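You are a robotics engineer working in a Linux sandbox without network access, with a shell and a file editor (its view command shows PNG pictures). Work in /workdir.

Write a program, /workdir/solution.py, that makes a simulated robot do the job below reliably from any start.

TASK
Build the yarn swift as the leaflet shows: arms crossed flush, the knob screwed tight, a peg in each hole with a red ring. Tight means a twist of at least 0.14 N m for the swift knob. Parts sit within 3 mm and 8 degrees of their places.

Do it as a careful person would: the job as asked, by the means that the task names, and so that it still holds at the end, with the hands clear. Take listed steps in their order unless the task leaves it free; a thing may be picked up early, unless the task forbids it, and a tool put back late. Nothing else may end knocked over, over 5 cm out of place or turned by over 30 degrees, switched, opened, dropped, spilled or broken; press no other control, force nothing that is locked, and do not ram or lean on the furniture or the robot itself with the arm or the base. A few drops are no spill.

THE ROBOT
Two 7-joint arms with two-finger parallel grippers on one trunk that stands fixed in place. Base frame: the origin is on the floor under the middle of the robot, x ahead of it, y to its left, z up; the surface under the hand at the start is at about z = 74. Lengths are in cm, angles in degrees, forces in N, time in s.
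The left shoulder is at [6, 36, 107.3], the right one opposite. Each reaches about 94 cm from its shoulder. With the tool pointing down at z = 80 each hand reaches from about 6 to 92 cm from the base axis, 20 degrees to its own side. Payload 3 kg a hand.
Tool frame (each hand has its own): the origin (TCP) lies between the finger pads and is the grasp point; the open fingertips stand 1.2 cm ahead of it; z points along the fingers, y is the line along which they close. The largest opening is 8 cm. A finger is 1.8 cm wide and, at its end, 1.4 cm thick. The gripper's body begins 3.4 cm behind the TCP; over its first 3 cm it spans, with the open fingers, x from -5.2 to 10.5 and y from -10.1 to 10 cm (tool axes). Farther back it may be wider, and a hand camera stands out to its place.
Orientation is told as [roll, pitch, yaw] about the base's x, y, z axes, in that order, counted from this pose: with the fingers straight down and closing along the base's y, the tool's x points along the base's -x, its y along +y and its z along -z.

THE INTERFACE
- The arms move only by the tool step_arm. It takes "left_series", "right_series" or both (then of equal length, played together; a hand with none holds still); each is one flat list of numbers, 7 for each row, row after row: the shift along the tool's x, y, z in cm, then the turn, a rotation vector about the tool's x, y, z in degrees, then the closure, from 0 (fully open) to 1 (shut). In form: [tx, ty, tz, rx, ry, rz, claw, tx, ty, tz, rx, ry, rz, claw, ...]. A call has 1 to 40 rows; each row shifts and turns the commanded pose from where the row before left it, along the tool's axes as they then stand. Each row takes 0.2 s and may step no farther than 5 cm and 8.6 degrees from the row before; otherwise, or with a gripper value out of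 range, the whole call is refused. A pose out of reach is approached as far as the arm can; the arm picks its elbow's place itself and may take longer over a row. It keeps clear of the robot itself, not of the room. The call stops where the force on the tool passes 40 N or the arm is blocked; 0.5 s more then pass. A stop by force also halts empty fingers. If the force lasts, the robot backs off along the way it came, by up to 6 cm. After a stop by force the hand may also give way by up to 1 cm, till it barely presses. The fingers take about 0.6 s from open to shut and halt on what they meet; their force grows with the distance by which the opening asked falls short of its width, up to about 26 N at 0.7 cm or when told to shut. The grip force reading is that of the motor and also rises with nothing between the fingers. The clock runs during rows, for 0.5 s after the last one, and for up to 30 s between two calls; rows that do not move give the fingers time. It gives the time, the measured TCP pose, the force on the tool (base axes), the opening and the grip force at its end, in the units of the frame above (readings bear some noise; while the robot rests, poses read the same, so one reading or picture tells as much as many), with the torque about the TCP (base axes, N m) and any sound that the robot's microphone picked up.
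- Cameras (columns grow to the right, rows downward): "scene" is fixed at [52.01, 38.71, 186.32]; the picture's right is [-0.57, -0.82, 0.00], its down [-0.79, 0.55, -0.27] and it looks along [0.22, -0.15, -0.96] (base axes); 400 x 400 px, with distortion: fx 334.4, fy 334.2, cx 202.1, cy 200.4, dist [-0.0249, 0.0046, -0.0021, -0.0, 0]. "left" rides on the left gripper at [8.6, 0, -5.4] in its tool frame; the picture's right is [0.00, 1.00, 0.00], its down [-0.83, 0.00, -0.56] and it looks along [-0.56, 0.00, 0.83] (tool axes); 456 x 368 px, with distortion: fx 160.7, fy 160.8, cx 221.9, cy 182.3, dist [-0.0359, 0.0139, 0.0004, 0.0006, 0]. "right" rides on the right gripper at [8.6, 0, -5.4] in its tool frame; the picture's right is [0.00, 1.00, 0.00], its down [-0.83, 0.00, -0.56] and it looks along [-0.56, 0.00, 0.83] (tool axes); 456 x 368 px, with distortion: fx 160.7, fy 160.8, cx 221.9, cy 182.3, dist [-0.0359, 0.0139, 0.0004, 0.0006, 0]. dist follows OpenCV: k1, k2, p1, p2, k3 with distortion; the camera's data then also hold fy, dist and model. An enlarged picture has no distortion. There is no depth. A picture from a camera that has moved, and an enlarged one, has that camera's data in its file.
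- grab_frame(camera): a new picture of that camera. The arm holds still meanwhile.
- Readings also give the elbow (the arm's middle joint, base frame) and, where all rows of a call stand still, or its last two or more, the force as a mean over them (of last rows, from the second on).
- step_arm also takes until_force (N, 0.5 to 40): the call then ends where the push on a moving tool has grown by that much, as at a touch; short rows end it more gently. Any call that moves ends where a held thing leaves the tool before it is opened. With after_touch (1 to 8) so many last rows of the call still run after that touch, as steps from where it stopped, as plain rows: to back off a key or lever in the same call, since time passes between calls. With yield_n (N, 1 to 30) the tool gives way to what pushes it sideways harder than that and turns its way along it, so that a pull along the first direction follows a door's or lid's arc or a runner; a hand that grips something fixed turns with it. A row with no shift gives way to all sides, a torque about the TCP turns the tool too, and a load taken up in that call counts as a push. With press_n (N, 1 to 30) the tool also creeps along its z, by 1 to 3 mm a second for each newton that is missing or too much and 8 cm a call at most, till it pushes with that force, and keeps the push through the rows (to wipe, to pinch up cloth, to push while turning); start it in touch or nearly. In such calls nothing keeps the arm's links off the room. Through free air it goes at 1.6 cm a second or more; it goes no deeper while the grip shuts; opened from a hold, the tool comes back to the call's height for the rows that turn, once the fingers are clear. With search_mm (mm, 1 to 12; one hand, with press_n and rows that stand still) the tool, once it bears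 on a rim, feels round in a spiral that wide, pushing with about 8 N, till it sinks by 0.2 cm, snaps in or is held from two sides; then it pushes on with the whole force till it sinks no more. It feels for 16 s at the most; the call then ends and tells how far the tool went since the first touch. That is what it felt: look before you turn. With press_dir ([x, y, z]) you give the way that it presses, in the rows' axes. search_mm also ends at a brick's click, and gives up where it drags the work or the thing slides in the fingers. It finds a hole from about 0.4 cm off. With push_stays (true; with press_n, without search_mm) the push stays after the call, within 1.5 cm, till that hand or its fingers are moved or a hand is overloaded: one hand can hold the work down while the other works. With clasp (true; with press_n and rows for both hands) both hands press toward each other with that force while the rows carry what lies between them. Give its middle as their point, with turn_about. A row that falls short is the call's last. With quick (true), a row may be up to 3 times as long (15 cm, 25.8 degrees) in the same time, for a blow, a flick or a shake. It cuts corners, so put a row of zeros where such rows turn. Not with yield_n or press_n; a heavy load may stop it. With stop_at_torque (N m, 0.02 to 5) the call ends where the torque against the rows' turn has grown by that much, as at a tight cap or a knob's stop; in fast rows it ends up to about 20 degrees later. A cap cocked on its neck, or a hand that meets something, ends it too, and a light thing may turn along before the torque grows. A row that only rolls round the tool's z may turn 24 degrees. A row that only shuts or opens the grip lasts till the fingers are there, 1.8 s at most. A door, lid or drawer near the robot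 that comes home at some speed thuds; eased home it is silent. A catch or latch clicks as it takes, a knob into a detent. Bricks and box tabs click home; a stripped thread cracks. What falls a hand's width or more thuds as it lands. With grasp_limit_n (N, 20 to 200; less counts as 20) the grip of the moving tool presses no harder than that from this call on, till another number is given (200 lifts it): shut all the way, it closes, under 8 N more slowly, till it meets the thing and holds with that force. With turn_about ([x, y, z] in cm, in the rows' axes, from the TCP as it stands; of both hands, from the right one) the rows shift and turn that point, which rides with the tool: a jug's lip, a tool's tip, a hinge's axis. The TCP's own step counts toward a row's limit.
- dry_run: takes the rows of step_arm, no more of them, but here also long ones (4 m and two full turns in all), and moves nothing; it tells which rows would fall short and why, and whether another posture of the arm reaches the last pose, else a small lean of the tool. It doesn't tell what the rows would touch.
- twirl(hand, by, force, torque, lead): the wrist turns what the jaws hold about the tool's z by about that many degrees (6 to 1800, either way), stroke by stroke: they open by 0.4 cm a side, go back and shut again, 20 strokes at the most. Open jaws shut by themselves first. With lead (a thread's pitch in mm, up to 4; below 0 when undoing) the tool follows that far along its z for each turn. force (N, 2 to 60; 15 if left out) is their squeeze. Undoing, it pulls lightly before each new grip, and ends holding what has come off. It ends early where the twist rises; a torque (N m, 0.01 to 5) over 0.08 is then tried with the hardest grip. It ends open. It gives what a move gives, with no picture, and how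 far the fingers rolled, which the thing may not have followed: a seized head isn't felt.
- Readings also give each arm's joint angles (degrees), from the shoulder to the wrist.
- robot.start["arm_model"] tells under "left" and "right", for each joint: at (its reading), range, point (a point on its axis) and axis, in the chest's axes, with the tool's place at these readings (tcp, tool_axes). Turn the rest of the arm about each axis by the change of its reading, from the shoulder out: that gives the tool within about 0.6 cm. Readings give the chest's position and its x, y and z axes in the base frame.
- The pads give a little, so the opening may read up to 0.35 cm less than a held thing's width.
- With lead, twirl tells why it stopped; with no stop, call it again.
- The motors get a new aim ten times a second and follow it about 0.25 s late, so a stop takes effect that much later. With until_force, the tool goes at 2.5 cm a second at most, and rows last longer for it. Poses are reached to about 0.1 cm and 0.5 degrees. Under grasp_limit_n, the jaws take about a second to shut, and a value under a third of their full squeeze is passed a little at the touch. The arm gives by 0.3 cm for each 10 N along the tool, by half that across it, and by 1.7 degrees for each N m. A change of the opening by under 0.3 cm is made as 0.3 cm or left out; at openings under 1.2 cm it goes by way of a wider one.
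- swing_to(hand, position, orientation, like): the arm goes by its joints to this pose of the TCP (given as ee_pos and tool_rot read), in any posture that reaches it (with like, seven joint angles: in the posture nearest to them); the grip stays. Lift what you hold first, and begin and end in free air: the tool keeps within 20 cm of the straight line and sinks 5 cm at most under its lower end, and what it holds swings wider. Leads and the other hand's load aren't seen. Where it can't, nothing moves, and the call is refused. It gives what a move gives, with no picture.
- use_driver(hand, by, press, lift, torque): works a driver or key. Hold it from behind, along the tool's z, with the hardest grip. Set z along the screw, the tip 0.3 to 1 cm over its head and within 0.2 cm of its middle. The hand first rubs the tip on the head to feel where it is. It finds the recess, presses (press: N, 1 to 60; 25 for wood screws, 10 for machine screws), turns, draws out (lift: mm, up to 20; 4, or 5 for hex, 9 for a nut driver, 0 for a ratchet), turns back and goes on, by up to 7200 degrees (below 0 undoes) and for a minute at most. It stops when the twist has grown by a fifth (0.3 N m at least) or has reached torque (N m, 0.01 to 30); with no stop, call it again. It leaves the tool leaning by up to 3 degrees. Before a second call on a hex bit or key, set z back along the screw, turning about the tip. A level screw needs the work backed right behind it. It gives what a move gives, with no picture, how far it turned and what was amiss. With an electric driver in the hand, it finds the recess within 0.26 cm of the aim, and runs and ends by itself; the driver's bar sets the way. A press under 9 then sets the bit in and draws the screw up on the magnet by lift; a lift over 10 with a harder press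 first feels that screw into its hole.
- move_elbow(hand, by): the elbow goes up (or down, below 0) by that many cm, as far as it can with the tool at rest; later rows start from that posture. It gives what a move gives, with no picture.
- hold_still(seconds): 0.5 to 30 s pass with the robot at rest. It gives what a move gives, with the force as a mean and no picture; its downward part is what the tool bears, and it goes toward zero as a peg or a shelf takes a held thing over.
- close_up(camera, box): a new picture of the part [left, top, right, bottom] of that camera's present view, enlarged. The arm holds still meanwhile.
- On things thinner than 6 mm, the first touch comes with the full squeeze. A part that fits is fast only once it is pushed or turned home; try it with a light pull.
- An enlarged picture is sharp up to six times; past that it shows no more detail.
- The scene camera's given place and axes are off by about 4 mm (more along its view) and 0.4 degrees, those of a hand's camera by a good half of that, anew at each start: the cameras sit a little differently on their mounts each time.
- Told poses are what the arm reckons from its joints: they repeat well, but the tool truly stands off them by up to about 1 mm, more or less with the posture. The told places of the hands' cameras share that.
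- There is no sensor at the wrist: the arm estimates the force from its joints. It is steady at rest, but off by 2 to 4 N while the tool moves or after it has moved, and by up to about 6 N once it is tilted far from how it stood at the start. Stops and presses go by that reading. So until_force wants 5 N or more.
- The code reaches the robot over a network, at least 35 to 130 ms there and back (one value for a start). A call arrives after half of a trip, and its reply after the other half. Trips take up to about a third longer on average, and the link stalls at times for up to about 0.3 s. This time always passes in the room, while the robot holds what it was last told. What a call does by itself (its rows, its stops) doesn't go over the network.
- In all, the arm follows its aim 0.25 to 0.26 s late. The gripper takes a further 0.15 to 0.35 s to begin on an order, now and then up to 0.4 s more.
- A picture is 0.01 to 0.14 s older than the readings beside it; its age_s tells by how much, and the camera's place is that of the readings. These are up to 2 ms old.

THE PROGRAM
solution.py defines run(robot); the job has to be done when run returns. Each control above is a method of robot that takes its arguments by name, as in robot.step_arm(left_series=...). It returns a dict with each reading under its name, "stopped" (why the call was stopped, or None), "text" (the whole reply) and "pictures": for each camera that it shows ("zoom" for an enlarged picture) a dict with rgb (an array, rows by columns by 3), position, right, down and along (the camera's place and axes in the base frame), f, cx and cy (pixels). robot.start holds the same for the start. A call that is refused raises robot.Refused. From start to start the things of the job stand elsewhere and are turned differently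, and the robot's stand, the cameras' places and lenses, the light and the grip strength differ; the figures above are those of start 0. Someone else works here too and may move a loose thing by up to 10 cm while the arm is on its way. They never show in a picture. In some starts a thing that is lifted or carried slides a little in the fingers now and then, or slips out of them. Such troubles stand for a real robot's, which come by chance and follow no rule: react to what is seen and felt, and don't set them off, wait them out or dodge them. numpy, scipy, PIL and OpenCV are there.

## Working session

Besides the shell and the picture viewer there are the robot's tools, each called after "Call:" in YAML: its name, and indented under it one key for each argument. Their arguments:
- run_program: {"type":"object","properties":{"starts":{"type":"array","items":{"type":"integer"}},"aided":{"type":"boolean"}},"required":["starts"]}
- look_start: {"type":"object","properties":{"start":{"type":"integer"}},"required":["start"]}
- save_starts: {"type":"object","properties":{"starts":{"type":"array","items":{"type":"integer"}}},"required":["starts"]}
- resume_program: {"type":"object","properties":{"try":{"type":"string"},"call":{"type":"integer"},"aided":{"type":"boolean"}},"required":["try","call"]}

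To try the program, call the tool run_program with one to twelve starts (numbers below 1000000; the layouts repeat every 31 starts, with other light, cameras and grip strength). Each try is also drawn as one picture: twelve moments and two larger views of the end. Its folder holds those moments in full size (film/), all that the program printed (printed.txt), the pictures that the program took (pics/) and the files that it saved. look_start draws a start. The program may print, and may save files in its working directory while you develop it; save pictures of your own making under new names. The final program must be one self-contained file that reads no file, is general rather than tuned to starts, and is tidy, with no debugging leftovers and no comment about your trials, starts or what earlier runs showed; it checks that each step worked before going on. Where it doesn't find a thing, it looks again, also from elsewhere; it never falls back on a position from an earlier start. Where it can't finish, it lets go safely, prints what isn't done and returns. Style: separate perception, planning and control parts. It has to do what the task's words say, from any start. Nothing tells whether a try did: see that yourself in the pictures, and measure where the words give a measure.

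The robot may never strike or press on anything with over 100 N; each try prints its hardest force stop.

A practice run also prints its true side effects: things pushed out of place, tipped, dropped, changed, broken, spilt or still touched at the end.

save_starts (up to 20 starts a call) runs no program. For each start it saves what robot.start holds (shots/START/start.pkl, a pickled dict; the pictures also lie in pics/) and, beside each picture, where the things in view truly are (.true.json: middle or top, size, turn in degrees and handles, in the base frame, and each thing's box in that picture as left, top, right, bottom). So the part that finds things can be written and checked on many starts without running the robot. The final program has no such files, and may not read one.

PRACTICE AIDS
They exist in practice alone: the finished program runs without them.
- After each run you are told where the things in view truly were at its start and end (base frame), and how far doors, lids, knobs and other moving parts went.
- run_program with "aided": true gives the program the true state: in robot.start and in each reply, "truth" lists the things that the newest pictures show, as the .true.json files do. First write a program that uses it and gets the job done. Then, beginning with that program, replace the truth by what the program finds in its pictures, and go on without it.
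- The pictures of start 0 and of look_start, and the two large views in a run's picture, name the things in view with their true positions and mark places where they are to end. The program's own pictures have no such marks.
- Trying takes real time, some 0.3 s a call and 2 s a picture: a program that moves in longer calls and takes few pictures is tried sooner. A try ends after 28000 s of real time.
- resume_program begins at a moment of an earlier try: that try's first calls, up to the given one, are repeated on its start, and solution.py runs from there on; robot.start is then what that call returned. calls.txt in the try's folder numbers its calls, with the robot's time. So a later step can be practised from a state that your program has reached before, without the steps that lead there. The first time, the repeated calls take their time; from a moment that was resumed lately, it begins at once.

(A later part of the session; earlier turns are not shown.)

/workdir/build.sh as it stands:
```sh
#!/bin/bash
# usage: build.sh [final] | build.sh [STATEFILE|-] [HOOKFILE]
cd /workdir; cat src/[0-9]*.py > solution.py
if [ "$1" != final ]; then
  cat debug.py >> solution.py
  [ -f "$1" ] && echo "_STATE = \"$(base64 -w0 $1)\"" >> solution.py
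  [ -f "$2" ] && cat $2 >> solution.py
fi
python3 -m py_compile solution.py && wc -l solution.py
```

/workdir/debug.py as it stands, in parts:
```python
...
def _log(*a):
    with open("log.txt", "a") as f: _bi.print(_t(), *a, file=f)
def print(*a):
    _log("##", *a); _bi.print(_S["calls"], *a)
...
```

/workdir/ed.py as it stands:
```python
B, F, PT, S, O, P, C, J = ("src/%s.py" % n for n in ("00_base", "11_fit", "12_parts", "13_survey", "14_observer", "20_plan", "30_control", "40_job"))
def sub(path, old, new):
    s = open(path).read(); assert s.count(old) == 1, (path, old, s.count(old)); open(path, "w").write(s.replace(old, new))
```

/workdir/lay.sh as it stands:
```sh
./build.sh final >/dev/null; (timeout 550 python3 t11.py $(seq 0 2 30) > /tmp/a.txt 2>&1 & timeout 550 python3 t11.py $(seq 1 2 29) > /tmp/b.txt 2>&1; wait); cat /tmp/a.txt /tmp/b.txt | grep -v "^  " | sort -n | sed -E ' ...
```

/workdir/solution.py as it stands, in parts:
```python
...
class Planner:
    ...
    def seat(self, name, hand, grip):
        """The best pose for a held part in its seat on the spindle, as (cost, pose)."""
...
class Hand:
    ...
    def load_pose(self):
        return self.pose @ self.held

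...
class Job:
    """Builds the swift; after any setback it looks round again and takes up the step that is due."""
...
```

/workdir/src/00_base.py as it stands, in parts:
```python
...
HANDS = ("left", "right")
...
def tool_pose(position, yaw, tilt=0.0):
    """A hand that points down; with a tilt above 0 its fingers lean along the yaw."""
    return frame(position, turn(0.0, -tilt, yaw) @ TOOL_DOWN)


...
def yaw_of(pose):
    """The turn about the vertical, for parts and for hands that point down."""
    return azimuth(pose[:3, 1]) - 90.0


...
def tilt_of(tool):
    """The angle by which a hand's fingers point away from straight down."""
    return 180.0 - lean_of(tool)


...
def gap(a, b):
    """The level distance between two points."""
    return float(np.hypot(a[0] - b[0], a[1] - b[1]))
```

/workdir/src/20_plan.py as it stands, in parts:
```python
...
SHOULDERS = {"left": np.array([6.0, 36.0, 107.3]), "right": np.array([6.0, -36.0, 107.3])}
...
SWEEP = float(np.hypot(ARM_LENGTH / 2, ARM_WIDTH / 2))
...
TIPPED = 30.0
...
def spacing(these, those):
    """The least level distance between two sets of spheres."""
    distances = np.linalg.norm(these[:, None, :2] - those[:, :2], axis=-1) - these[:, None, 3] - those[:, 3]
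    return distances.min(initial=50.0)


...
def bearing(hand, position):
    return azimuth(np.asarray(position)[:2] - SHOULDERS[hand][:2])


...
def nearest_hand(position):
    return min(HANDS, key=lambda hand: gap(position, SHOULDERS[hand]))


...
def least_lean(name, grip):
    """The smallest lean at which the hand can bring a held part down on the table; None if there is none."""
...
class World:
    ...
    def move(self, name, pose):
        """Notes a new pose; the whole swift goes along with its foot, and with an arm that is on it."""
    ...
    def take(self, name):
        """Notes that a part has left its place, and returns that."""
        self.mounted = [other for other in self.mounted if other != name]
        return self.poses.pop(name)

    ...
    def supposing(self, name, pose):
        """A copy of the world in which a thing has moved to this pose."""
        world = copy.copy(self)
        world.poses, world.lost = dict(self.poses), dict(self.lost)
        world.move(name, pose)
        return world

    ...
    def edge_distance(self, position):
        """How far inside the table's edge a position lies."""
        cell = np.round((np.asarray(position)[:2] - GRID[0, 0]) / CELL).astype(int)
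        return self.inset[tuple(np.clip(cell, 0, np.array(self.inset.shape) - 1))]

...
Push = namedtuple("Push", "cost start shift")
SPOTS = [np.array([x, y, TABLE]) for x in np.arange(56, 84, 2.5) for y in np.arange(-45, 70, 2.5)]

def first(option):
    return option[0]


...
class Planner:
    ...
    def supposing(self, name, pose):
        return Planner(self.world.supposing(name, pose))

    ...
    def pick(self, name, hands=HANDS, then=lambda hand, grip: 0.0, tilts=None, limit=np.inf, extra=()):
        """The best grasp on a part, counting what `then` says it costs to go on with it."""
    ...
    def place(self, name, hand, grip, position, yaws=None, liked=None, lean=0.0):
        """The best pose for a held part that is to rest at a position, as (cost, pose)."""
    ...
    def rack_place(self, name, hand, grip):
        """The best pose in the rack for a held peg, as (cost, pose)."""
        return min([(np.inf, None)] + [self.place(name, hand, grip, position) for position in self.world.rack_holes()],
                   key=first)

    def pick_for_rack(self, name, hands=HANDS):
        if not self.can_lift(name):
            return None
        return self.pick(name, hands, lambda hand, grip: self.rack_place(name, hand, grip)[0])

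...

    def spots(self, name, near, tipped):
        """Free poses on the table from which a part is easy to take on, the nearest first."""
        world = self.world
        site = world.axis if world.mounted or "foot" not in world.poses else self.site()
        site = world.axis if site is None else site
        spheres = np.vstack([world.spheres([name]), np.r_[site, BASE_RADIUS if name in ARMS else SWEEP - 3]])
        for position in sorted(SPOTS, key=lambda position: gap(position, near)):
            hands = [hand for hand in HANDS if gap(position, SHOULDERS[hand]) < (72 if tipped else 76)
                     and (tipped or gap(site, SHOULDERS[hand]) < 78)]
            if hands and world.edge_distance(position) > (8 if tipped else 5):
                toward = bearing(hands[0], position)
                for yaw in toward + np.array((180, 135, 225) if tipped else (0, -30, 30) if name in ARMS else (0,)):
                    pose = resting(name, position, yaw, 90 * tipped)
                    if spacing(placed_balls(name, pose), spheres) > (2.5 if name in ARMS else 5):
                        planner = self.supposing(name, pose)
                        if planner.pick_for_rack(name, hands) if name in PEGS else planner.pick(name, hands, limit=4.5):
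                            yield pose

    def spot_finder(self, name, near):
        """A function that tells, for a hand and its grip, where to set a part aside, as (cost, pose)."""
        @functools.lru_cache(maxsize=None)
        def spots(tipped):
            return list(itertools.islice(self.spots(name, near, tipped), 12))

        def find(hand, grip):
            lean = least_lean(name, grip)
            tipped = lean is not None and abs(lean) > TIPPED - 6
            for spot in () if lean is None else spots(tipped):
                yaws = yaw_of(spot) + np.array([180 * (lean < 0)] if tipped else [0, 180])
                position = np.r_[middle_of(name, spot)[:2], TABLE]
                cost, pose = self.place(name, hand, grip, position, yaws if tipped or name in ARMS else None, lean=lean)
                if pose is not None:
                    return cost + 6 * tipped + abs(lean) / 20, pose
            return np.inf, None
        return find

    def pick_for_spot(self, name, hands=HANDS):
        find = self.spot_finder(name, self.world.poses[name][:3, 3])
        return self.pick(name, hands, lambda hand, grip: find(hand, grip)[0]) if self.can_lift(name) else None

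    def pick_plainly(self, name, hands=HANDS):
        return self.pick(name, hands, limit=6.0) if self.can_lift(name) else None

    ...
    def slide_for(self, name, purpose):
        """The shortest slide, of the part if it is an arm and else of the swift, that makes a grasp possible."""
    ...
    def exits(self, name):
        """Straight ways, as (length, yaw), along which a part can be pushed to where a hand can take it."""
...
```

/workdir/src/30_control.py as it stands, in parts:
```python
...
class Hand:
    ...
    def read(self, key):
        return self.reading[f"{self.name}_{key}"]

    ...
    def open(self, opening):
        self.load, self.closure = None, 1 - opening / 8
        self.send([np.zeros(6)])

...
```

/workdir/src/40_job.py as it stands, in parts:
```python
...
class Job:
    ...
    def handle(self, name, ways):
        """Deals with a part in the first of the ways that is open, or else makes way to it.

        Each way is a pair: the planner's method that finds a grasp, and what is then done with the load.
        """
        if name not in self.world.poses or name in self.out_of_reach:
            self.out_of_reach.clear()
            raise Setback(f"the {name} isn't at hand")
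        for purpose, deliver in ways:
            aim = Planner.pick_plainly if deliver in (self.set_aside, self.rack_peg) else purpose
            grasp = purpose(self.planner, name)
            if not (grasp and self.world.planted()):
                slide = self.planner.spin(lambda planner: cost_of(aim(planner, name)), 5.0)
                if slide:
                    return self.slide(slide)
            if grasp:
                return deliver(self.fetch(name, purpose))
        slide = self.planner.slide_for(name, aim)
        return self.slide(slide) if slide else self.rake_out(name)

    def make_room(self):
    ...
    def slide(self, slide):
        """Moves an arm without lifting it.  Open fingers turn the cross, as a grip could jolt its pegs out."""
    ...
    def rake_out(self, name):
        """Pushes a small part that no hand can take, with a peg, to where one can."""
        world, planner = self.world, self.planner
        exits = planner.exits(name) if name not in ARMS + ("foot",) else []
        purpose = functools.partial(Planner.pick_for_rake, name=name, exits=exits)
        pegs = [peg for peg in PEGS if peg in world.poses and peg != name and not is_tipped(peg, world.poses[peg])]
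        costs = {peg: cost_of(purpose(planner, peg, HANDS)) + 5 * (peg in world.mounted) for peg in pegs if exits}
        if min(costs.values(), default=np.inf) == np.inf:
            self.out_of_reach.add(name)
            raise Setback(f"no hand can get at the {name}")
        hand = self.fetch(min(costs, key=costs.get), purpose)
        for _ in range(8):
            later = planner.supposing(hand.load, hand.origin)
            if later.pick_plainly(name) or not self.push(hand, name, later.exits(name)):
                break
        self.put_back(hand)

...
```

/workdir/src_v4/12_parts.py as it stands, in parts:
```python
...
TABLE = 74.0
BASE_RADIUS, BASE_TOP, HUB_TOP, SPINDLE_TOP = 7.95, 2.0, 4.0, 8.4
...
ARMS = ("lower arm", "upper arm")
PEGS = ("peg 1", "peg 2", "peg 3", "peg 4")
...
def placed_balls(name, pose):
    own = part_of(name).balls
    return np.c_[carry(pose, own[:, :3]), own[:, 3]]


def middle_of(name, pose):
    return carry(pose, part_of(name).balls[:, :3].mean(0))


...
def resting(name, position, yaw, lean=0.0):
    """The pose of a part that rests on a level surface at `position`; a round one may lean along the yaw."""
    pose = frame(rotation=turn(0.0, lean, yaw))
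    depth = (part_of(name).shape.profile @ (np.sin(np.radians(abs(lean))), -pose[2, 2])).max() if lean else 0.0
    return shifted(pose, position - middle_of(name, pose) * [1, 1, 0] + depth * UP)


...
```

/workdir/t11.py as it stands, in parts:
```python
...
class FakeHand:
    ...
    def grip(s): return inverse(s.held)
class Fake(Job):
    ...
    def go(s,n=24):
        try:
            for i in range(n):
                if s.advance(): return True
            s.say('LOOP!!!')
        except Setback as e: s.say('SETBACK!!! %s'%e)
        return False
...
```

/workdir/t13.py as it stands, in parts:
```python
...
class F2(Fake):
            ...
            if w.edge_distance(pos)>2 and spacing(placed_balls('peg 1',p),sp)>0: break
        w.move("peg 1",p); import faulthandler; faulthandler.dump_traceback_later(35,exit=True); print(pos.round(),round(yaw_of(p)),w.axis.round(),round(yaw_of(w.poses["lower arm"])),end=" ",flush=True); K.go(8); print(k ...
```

```bash
cd /workdir && python3 - <<'E'
from ed import *
sub(P,'''        for position in sorted(SPOTS, key=lambda position: gap(position, near)):
            hands = [hand for hand in HANDS if gap(position, SHOULDERS[hand]) < (72 if tipped else 76)
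''','''        able = [hand for hand in HANDS if name not in PEGS or self.rack_place(name, hand, RIGHTING_GRIP)[0] < np.inf]

        def rightable(_, grip):
            return np.inf if name in PEGS and tilt_of(grip) > tilt_of(RIGHTING_GRIP) + 5 else 0.0

        for position in sorted(SPOTS, key=lambda position: gap(position, near)):
            hands = [hand for hand in able if gap(position, SHOULDERS[hand]) < (72 if tipped else 76)
''')
sub(P,'''                    if spacing(placed_balls(name, pose), spheres) > (2.5 if name in ARMS else 5):
                        planner = self.supposing(name, pose)
                        if planner.pick_for_rack(name, hands) if name in PEGS else planner.pick(name, hands, limit=4.5):
                            yield pose
''','''                    if (spacing(placed_balls(name, pose), spheres) > (2.5 if name in ARMS else 4 if name in PEGS else 5)
                            and self.supposing(name, pose).pick(name, hands, rightable, limit=4.5 + (name in PEGS))):
                        yield pose
''')
sub(P,'''SPOTS = [''','''RIGHTING_GRIP = tool_pose((0, 0, 8), 0, 50)
SPOTS = [''')
E
sed -i 's/dump_traceback_later(35,exit=True); print(pos.round(),round(yaw_of(p)),w.axis.round(),round(yaw_of(w.poses\["lower arm"\])),end=" ",flush=True)/dump_traceback_later(90,exit=True)/' t13.py
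./build.sh final; (timeout 200 python3 t13.py 1 1 3 7 > /tmp/a.txt 2>&1 & timeout 200 python3 t13.py 2 12 20 26 > /tmp/b.txt 2>&1; wait); cat /tmp/a.txt /tmp/b.txt | sed -E 's/peg [0-9]:/p/g; s/ c[0-9.]+//g; s/SLIDE [a-z]+ \[[-0. ]+\]/SPIN/g; s/PUSH [^|]*/P/g; s/\.//g; s/\([0-9]s\)//g; s/  File "\/workdir\/src\///' | cut -c1-130 | head -50
```

```text
2473 solution.py
1 [81 -5] 52 SPIN 105|pr t114|LAY [ 64 -22] l90|pr t-62|RACK61/-89|pr t0
1 [63 -9] -166 SLIDE upp [0 5] 30|pr t-94|LAY [ 66 -15] l90|pr t50|RACK50/0|pr t0
1 [ 67 -14] -251 SPIN 45|pr t-98|LAY [ 64 -22] l90|pr t66|RACK65/-45|pr t0
1 [75 15] -215 pl t-90|LAY [ 61 -22] l90|pr t-62|RACK61/-89|pr t0
1 [62 15] -90 SPIN 30|SLIDE upp [-3 -4] 0|pr t-90|RACK89/-89|pr t0
3 [ 60 -21] -165 pr t58|RACK58/-15|pr t8
3 [72 19] -11 SLIDE upp [-0 -5] 30|SLIDE upp [-0 -5] 0|SLIDE upp [-0 -5] 0|pr t-134|LAY [ 66 -38] l90|pr t58|RACK58/30|pr t0
3 [78 19] -136 SLIDE upp [-0 -5] 0|SLIDE upp [0 5] 0|SLIDE upp [-0 -5] 0|SLIDE upp [0 5] 0|SLIDE upp [-0 -5] 0|SLIDE upp [0 5] 0|S
3 [63 27] -58 SPIN -15|pl t86|LAY [ 66 -20] l90|pr t-62|RACK61/134|pr t0
3 [69 -5] -114 SLIDE upp [3 4] -30|pr t-62|RACK61/104|pr t4
7 [68 30] -71 pl t82|LAY [ 64 -18] l90|pr t-62|RACK61/-89|pr t8
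7 [71 14] -52 SLIDE upp [-0 -5] 0|SLIDE upp [-0 -5] 0|SLIDE upp [0 5] 0|SLIDE upp [-0 -5] 0|SLIDE upp [0 5] 0|SLIDE upp [-0 -5] 0|
7 [ 77 -11] -190 pr t-90|RACK89/-89|pr t8
7 [74  8] -128 SPIN -45|pl t90|LAY [ 66 -12] l90|pr t-62|RACK61/-89|pr t0
7 [ 71 -13] -259 pr t-90|RACK89/-89|pr t8
12 [62 10] -67 pr t-114|LAY [ 66 -30] l90|pr t-62|RACK61/104|pr t0
12 [79  1] -261 SLIDE low [-0 -9] 30|SLIDE low [-0 -5] 0|SLIDE low [-0 -5] 0|SLIDE low [3 4] 0|SLIDE low [-2  4] 0|SLIDE low [-0 -
12 [87 -8] -114 pr t8(32s)|P|P|RACK7/0|pr t-74|RACK73/104|pr t0|pr t0
12 [73 12] -235 SPIN -30|pl t-62|LAY [ 68 -28] l90|pr t50|RACK50/0|pr t0
12 [ 80 -11] -190 SPIN 45|pr t86|LAY [ 68 -30] l90|pr t54|RACK54/0|pr t0
20 [79 24] 38 pl t-90|LAY [ 61 -18] l90|pr t-62|RACK61/-89|pr t0
20 [71  1] -115 SLIDE upp [0 5] -30|pr t-62|RACK61/-89|pr t0
20 [75 -1] -139 pr t-94|RACK94/-89|pr t0
20 [72 13] -107 SLIDE upp [-0 -9] 0|SLIDE upp [-0 -5] 0|SLIDE upp [-0 -5] 0|pr t-86|RACK86/-89|pr t0
20 [76 -1] -59 pr t-90|RACK89/-89|pr t0
26 [78  1] -147 SPIN 30|pl t82|LAY [68 25] l90|pl t-94|LAY [71 28] l90|pl t50|RACK50/45|pr t4
26 [66 16] -143 SLIDE upp [-0 -5] 0|pr t90|LAY [ 64 -30] l90|pr t-62|RACK61/-89|pr t0
26 [73  6] -60 SLIDE upp [-0 -9] -30|pl t86|LAY [66 20] l90|pr t50|RACK50/30|pr t0
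26 [80 -0] 82 SPIN -75|pr t102|LAY [ 64 -20] l90|pr t-62|RACK61/-89|pr t0
26 [75 -3] -78 SLIDE upp [3 4] -30|pr t66|RACK65/-45|pr t8
```

```bash
cd /workdir && cat > /tmp/x.py <<'E'
import sys
sys.argv=['x','1']
exec(open('t13.py').read())
for k,pos,yaw in ((3,(78,19),-136),(7,(71,14),-52),(12,(79,1),-261)):
    J=Fake(W[k]); J.go(); K=F2(J.world.__dict__); K.tight=True; w=K.world; w.take('peg 1'); w.move('peg 1',resting('peg 1',np.r_[pos,74.],yaw,90))
    K.go(1); P_=K.planner; g=P_.pick_plainly('peg 1')
    print(k,K.o,w.axis.round(),g and (g.hand,round(tilt_of(g.grip)),round(g.cost,1),least_lean('peg 1',g.grip)),[h for h in HANDS if P_.rack_place('peg 1',h,RIGHTING_GRIP)[0]<np.inf])
    print([(middle_of('peg 1',s)[:2].round().tolist(),round(yaw_of(s))) for s in itertools.islice(P_.spots('peg 1',w.poses['peg 1'][:3,3],True),12)])
E
timeout 200 python3 /tmp/x.py | sed 's/\.0//g' | cut -c1-330
```

```text
3 ['SLIDE upp [-0. -5.] 0(3s)', 'LOOP!!!'] [64.  1. 74.] ('left', 94, np.float64(2.4), -90) ['right']
[([68, -25], -215), ([68, -28], -172), ([68, -28], -217), ([66, -28], -172), ([66, -28], -217), ([71, -30], -220), ([68, -30], -175), ([68, -30], -220), ([66, -30], -174), ([66, -30], -219), ([74, -32], -222), ([71, -32], -222)]
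7 ['SLIDE upp [-0. -5.] 0', 'LOOP!!!'] [59.  2. 74.] ('left', 90, np.float64(1.8), 90) ['right']
[([64, -22], -167), ([61, -22], -166), ([64, -25], -169), ([64, -28], -172), ([61, -28], -216), ([64, -30], -174), ([64, -30], -219), ([61, -30], -219), ([63, -32], -177), ([64, -32], -222), ([61, -32], -221), ([64, -35], -179)]
12 ['SLIDE low [-0. -9.] 30', 'LOOP!!!'] [ 66. -13.  74.] ('left', 78, np.float64(2.9), -90) ['right']
[([68, -38], -181), ([66, -38], -181), ([68, -40], -184), ([66, -40], -184), ([74, -42], -231), ([71, -42], -186), ([71, -42], -231), ([68, -42], -186), ([66, -42], -186), ([76, -45], -187), ([76, -45], -232), ([74, -45], -188)]
```

```bash
cd /workdir && python3 - <<'E'
from ed import *
s=open(P).read()
a=s.index('    def spots(self'); b=s.index('    def pick_for_spot')
s=s[:a]+'''    def spots(self, name, near, tipped):
        """Free poses on the table from which a part is easy to take on, the nearest first."""
        @functools.lru_cache(maxsize=None)
        def racking(hand, grip):
            return self.rack_place(name, hand, np.reshape(grip, (4, 4)))[0] - 4.0

        def then(hand, grip):
            return max(racking(hand, tuple(grip.round(3).flat)), 0.0) if name in PEGS else 0.0

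        world = self.world
        site = world.axis if world.mounted or "foot" not in world.poses else self.site()
        site = world.axis if site is None else site
        kept_free, margin = (BASE_RADIUS, 2.5) if name in ARMS + PEGS else (SWEEP - 3, 5.0)
        spheres = np.vstack([world.spheres([name]), np.r_[site, kept_free]])
        yaws = (180, 135, 225, 45, -45) if tipped else (0, -30, 30) if name in ARMS else (0,)
        for position in sorted(SPOTS, key=lambda position: gap(position, near)):
            hands = [hand for hand in HANDS if gap(position, SHOULDERS[hand]) < (74 if tipped else 76)
                     and (tipped or gap(site, SHOULDERS[hand]) < 78)]
            for yaw in yaws if hands and world.edge_distance(position) > (7 if tipped else 5) else ():
                pose = resting(name, position, bearing(hands[0], position) + yaw, 90 * tipped)
                if (spacing(placed_balls(name, pose), spheres) > margin
                        and self.supposing(name, pose).pick(name, hands, then, limit=4.5)):
                    yield pose

    def spot_finder(self, name, near):
        """A function that tells, for a hand and its grip, where to set a part aside, as (cost, pose)."""
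        @functools.lru_cache(maxsize=None)
        def spots(tipped):
            return list(itertools.islice(self.spots(name, near, tipped), 30 if tipped else 12))

        def find(hand, grip):
            lean = least_lean(name, grip)
            tipped = lean is not None and abs(lean) > TIPPED - 6
            for spot in () if lean is None else spots(tipped):
                yaws = yaw_of(spot) + np.array([180 * (lean < 0)] if tipped else [0, 180])
                position = np.r_[middle_of(name, spot)[:2], TABLE]
                cost, pose = self.place(name, hand, grip, position, yaws if tipped or name in ARMS else None, lean=lean)
                if pose is not None:
                    return cost + 6 * tipped + abs(lean) / 20, pose
            return np.inf, None
        return find

'''+s[b:]
s=s.replace("RIGHTING_GRIP = tool_pose((0, 0, 8), 0, 50)\n","")
open(P,'w').write(s)
sub(J,'''        slide = self.planner.slide_for(name, aim)
        return self.slide(slide) if slide else self.rake_out(name)
''','''        slide = None if aim(self.planner, name) else self.planner.slide_for(name, aim)
        return self.slide(slide) if slide else self.rake_out(name)
''')
sub(J,'''        exits = planner.exits(name) if name not in ARMS + ("foot",) else []
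''','''        exits = [] if name in ARMS + ("foot",) or planner.pick_plainly(name) else planner.exits(name)
''')
E
./build.sh final; (timeout 150 python3 t13.py 1 1 3 7 > /tmp/a.txt 2>&1 & timeout 150 python3 t13.py 2 12 20 26 > /tmp/b.txt 2>&1; wait); cat /tmp/a.txt /tmp/b.txt | sed -E 's/peg [0-9]:/p/g; s/ c[0-9.]+//g; s/SLIDE [a-z]+ \[[-0. ]+\]/SPIN/g; s/PUSH [^|]*/P/g; s/\.//g; s/\([0-9]s\)//g; s/  File "\/workdir\/src\///; s/SLIDE [^|]*/SL/g; s/ l90//g' | cut -c1-110 | head -50
```

```text
2474 solution.py
1 [81 -5] 52 SPIN 105|pr t118|LAY [ 64 -20]|pr t-62|RACK61/-89|pr t0
1 [63 -9] -166 SL|pr t-94|LAY [ 66 -12]|pr t-62|RACK61/-89|pr t0
1 [ 67 -14] -251 SPIN 45|pr t-98|LAY [ 68 -20]|pr t-62|RACK61/-89|pr t0
1 [75 15] -215 pl t-90(44s)|LAY [ 61 -22](22s)|pr t-62|RACK61/-89|pr t0
1 [62 15] -90 SPIN 30|pl t118|LAY [66 22]|pl t58|RACK58/30|pr t0
3 [ 60 -21] -165 pr t58|RACK58/-15|pr t8
12 [62 10] -67 pr t-118(38s)|LAY [ 66 -28](19s)|pr t-78|RACK78/119|pr t0
12 [79  1] -261 SL|SETBACK!!! no hand can get at the peg 1(12s)
12 [87 -8] -114 pr t8(31s)|P|P|RACK7/0|pr t-74|RACK73/104|pr t0|pr t0
```

```bash
cd /workdir && python3 - <<'E'
from ed import *
s=open(P).read()
a=s.index('    def spots(self'); b=s.index('    def spot_finder')
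s=s[:a]+'''    def spots(self, name, near, tipped):
        """Free poses on the table from which a part is easy to take on, the nearest first."""
        def righting(_, grip):
            return np.inf if name in PEGS and tilt_of(grip) > tilt_of(RIGHTING_GRIP) + 5 else 0.0

        world = self.world
        site = world.axis if world.mounted or "foot" not in world.poses else self.site()
        site = world.axis if site is None else site
        kept_free, margin = (BASE_RADIUS, 2.5) if name in ARMS + PEGS else (SWEEP - 3, 5.0)
        spheres = np.vstack([world.spheres([name]), np.r_[site, kept_free]])
        able = [hand for hand in HANDS if name not in PEGS or self.rack_place(name, hand, RIGHTING_GRIP)[0] < np.inf]
        yaws = (180, 135, 225) if tipped else (0, -30, 30) if name in ARMS else (0,)
        for position in sorted(SPOTS, key=lambda position: gap(position, near)):
            hands = [hand for hand in able if gap(position, SHOULDERS[hand]) < (72 if tipped else 76)
                     and (tipped or gap(site, SHOULDERS[hand]) < 78)]
            for yaw in yaws if hands and world.edge_distance(position) > (7 if tipped else 5) else ():
                pose = resting(name, position, bearing(hands[0], position) + yaw, 90 * tipped)
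                if (spacing(placed_balls(name, pose), spheres) > margin
                        and self.supposing(name, pose).pick(name, hands, righting, limit=4.5 + (name in PEGS))):
                    yield pose

'''+s[b:]
s=s.replace("SPOTS = [","RIGHTING_GRIP = tool_pose((0, 0, 8), 0, 50)\nSPOTS = [").replace("30 if tipped else 12","20 if tipped else 12")
open(P,'w').write(s)
E
./build.sh final; (timeout 130 python3 t13.py 1 1 3 7 > /tmp/a.txt 2>&1 & timeout 130 python3 t13.py 2 12 20 26 > /tmp/b.txt 2>&1; wait); cat /tmp/a.txt /tmp/b.txt | sed -E 's/peg [0-9]:/p/g; s/ c[0-9.]+//g; s/SLIDE [a-z]+ \[[-0. ]+\]/SPIN/g; s/PUSH [^|]*/P/g; s/\.//g; s/\([0-9]s\)//g; s/  File "\/workdir\/src\///; s/SLIDE [^|]*/SL/g; s/ l90//g' > /tmp/c.txt; wc -l < /tmp/c.txt; grep '!!!\|NOROUTE' /tmp/c.txt | cut -c1-120; sed -n 72,110p debug.py | cut -c1-220
```

```text
2472 solution.py
25
1 [62 15] -90 SPIN 30|SETBACK!!! no hand can get at the peg 1
3 [72 19] -11 SL|SETBACK!!! no hand can get at the peg 1
3 [78 19] -136 SETBACK!!! no hand can get at the peg 1
7 [71 14] -52 SL|SETBACK!!! no hand can get at the peg 1
12 [79  1] -261 SL|SETBACK!!! no hand can get at the peg 1
20 [72 13] -107 SL|SETBACK!!! no hand can get at the peg 1
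def _save(job):
    st = dict(world=job.world.__dict__, tight=job.tight, in_doubt=job.in_doubt, calls=_S["calls"], n=_S["n"],
              hands={n: {k: v for k, v in h.__dict__.items() if k not in ("robot", "reading")} for n, h in job.hands.items()})
    open("state%d.z" % _S["calls"], "wb").write(_zl.compress(_pk.dumps(st)))
def _wrap(cls, name, show=None):
    if not hasattr(cls, name): return
    f = getattr(cls, name)
    def g(s, *a, **k):
        if cls is Job:
            if name in ("advance", "plant", "thread_on", "rack_peg", "set_aside"): _save(s)
            _log(name, *[x.name + ":" + str(x.load) if isinstance(x, Hand) else x for x in a if isinstance(x, (Hand, str, Slide, float))])
        t0 = _tm.time(); r = f(s, *a, **k)
        if show: _log("   ->", name, show(s, r, *a))
        if cls is Planner and _tm.time() - t0 > 3: _log("   slow", name, "%.0f s" % (_tm.time() - t0))
        return r
    setattr(cls, name, g)
for _n in ("advance", "handle", "set_down", "set_aside", "put_back", "thread_on", "start_thread", "screw_down", "plant", "rack_peg", "inspect", "look_around", "calibrate", "rake_out", "push", "slide", "examine"): _wrap(J
for _n in ("spin", "slide_for", "exits", "site"): _wrap(Planner, _n)
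_wrap(Job, "lower_onto", lambda s, r, *a: str(r))
_wrap(Job, "reach_for", lambda s, r, *a: "%s open %.1f cost %.1f tool %s %s" % (r[0].name, r[1].opening, r[1].cost, r[0].read("ee_pos"), r[0].read("tool_rot")))
_wrap(Observer, "take_stock", lambda s, r, *a: "missing %s " % s.world.missing() + " ".join("%s %s" % (n, p[:3, 3].round(1)) for n, p in s.world.poses.items()))
_dh = Observer.depth_in_hole
def _dh2(self, hand, hole, focus):
    r = _dh(self, hand, hole, focus); m = _S["m"]; tip = hand.load_pose[:3, 3]; tx, ty = hand.pose[:3, 0], hand.pose[:3, 1]
    a = tip - carry(self.world.poses[hole.arm], (hole.offset, 0, ARM_HEIGHT)); b = tip - carry(m.pose, (hole.offset, 0, ARM_HEIGHT))
    out = m.pose[:3, 0] * np.sign(hole.offset)
    _log("   -> depth_in_hole %s r%.1f out.y %+.1f | aimed x %.2f y %.2f z %.2f | seen x %.2f y %.2f | dlean %.1f dyaw %.1f" % (hand.name, abs(hole.offset), out @ ty, a @ tx, a @ ty, a[2], b @ tx, b @ ty, lean_of(inverse
Observer.depth_in_hole = _dh2
_wrap(Observer, "knob_gap", lambda s, r, *a: "%.2f" % r)
_wrap(Observer, "read_rings", lambda s, r, *a: str(s.world.redness[a[1]]))
_wrap(Hand, "wiggle", lambda s, r, *a: str(s.read("ee_pos")))
_wrap(Hand, "square_up", lambda s, r, *a: s.name)
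_wrap(Hand, "close", lambda s, r: "width %.2f" % s.width)
_ti = Job.tighten
def _ti2(hand, idle, twists):
    n = len(twists); r = _ti(hand, idle, twists); _log("   twists", r, "idle %.2f" % idle, np.array(twists[n:]) - idle); return r
Job.tighten = staticmethod(_ti2)
def _job(robot):
    robot = _Robot(robot)
```

```bash
cd /workdir && cat > /tmp/x.py <<'E'
import sys
sys.argv=['x','1']
exec(open('t13.py').read())
for k,pos,yaw in ((1,(62,15),-90),(3,(78,19),-136),(7,(71,14),-52),(20,(72,13),-107)):
    J=Fake(W[k]); J.go(); K=F2(J.world.__dict__); K.tight=True; w=K.world; w.take('peg 1'); w.move('peg 1',resting('peg 1',np.r_[pos,74.],yaw,90))
    if k!=3: K.go(1)
    P_=K.planner; g=P_.pick_plainly('peg 1')
    print(k,w.axis.round(),w.poses['rack'][0,3].round(),g and (g.hand,round(tilt_of(g.grip)),least_lean('peg 1',g.grip)),[t for t in (30,40,50,62,74,-62,-74,-90) if P_.rack_place('peg 1','left',tool_pose((0,0,8),0,t))[0]<np.inf])
    S=list(itertools.islice(P_.spots('peg 1',w.poses['peg 1'][:3,3],True),60))
    ok=[i for i,s in enumerate(S) if any(P_.place('peg 1','left',gr,np.r_[middle_of('peg 1',s)[:2],74],[yaw_of(s)+180*(least_lean('peg 1',gr)<0)],lean=least_lean('peg 1',gr))[1] is not None for gr in [g.grip])]
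    print(len(S),ok,[middle_of('peg 1',s)[:2].round().astype(int).tolist() for s in S[:14:2]])
E
timeout 200 python3 /tmp/x.py | sed 's/\.0//g' | cut -c1-230
```

```text
1 [63.  1. 74.] 76 ('left', 118, 90) []
60 [] [[66, -18], [64, -20], [66, -20], [61, -22], [64, -22], [66, -22], [64, -25]]
3 [64.  6. 74.] 81 ('left', 94, -90) []
60 [] [[71, -20], [68, -22], [66, -22], [71, -25], [68, -25], [66, -25], [68, -28]]
7 [59.  2. 74.] 76 ('left', 90, 90) []
51 [] [[64, -20], [64, -22], [64, -25], [61, -28], [64, -30], [61, -30], [63, -32]]
20 [61. 27. 74.] 76 ('left', 90, -90) [50, 62, -62, -74, -90]
60 [0, 1, 2, 3, 4, 5, 6, 7, 8, 9, 10, 11, 12, 13, 14, 15, 16, 17, 18, 19, 20, 21, 22, 23, 24, 25, 26, 27, 28, 29, 30, 31, 32, 33, 34, 35, 36, 37, 38, 39, 40, 41, 42, 43, 44, 45, 46, 47, 51, 52, 53, 54, 55, 56, 57, 58, 59] [[68, 2]
```

```bash
cd /workdir && python3 - <<'E'
from ed import *
s=open(P).read()
a=s.index('    def spot_finder'); b=s.index('    def pick_for_spot')
s=s[:a]+'''    def relay_spots(self, name, giver):
        """Poses in which one hand can lay a peg down for the other, the nearest to that other hand first."""
        world, (taker,) = self.world, set(HANDS) - {giver}
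        spheres = world.spheres([name])
        shared = [position for position in SPOTS if world.edge_distance(position) > 4
                  and all(gap(position, shoulder) < 81 for shoulder in SHOULDERS.values())]
        for position in sorted(shared, key=lambda position: gap(position, SHOULDERS[taker])):
            for pose in (resting(name, position, yaw, 90) for yaw in range(0, 360, 45)):
                if spacing(placed_balls(name, pose), spheres) > 1 and self.supposing(name, pose).pick_plainly(name, [taker]):
                    yield pose

    def spot_finder(self, name, near):
        """A function that tells, for a hand and its grip, where to set a part aside, as (cost, pose)."""
        @functools.lru_cache(maxsize=None)
        def spots(tipped):
            return [(0.0, spot) for spot in itertools.islice(self.spots(name, near, tipped), 16)]

        @functools.lru_cache(maxsize=None)
        def relays(hand):
            needed = name in PEGS and hand != nearest_hand(self.world.poses["rack"][:3, 3])
            return [(6.0, spot) for spot in itertools.islice(self.relay_spots(name, hand), 40 * needed)]

        def options(hand, tipped):
            yield from spots(tipped)
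            yield from relays(hand) if tipped else ()

        def find(hand, grip):
            lean = least_lean(name, grip)
            tipped = lean is not None and abs(lean) > TIPPED - 6
            for detour, spot in () if lean is None else options(hand, tipped):
                yaws = yaw_of(spot) + np.array([180 * (lean < 0)] if tipped else [0, 180])
                position = np.r_[middle_of(name, spot)[:2], TABLE]
                cost, pose = self.place(name, hand, grip, position, yaws if tipped or name in ARMS else None, lean=lean)
                if pose is not None:
                    return cost + detour + 6 * tipped + abs(lean) / 20, pose
            return np.inf, None
        return find

'''+s[b:]
open(P,'w').write(s)
E
./build.sh final; cat > /tmp/x.py <<'E'
import sys
A=sys.argv[1]; sys.argv=['x','1']
exec(open('t13.py').read())
for k,pos,yaw in ((1,(62,15),-90),(3,(78,19),-136),(7,(71,14),-52),(20,(72,13),-107),(12,(79,1),-261),(3,(72,19),-11))[int(A)::2]:
    J=Fake(W[k]); J.go(); K=F2(J.world.__dict__); K.tight=True; w=K.world; w.take('peg 1'); w.move('peg 1',resting('peg 1',np.r_[pos,74.],yaw,90))
    K.go(8); print(k,'|'.join(K.o),flush=True)
E
(timeout 150 python3 /tmp/x.py 0 >/tmp/a.txt 2>&1 & timeout 150 python3 /tmp/x.py 1 > /tmp/b.txt 2>&1; wait); cat /tmp/a.txt /tmp/b.txt | sed -E 's/peg [0-9]:/p/g; s/ c[0-9.]+//g; s/SLIDE [a-z]+ \[[-0. ]+\]/SPIN/g; s/\.//g; s/\([0-9]s\)//g; s/ l90//g' | cut -c1-200
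```

```text
2492 solution.py
1 SPIN 30|pl t118|LAY [ 58 -25]|pr t50|RACK50/0|pr t0
7 SLIDE upp [-0 -5] 0|pl t90|LAY [ 56 -25]|pr t-62|RACK61/-89|pr t0
12 SLIDE low [-0 -9] 30|pl t-66|LAY [61 10]|pr t50|RACK50/0|pr t0
3 pl t98|LAY [ 61 -22]|pr t50|RACK50/0|pr t8
20 SLIDE upp [ 0 17] -30|pl t50|RACK50/0|pr t8
3 SPIN 15|pl t78|LAY [ 61 -22]|pr t-62|RACK61/149|pr t20
```

```bash
cd /workdir && python3 - <<'E'
s=open('debug.py').read()
s=s.replace("_ti = Job.tighten",'''_lp = Job.leave_peg
def _lp2(self, hand, seat):
    z = hand.load_pose[2, 3]; t = tilt_of(hand.pose); r = _lp(self, hand, seat)
    _log("   -> leave_peg gap %.2f seen %.2f tilt %.0f" % (z - seat[2, 3], z - r[2, 3], t)); return r
Job.leave_peg = _lp2
_ti = Job.tighten''')
open('debug.py','w').write(s)
E
./build.sh; python3 -m pyflakes solution.py 2>/dev/null | head
```

```text
2624 solution.py
```

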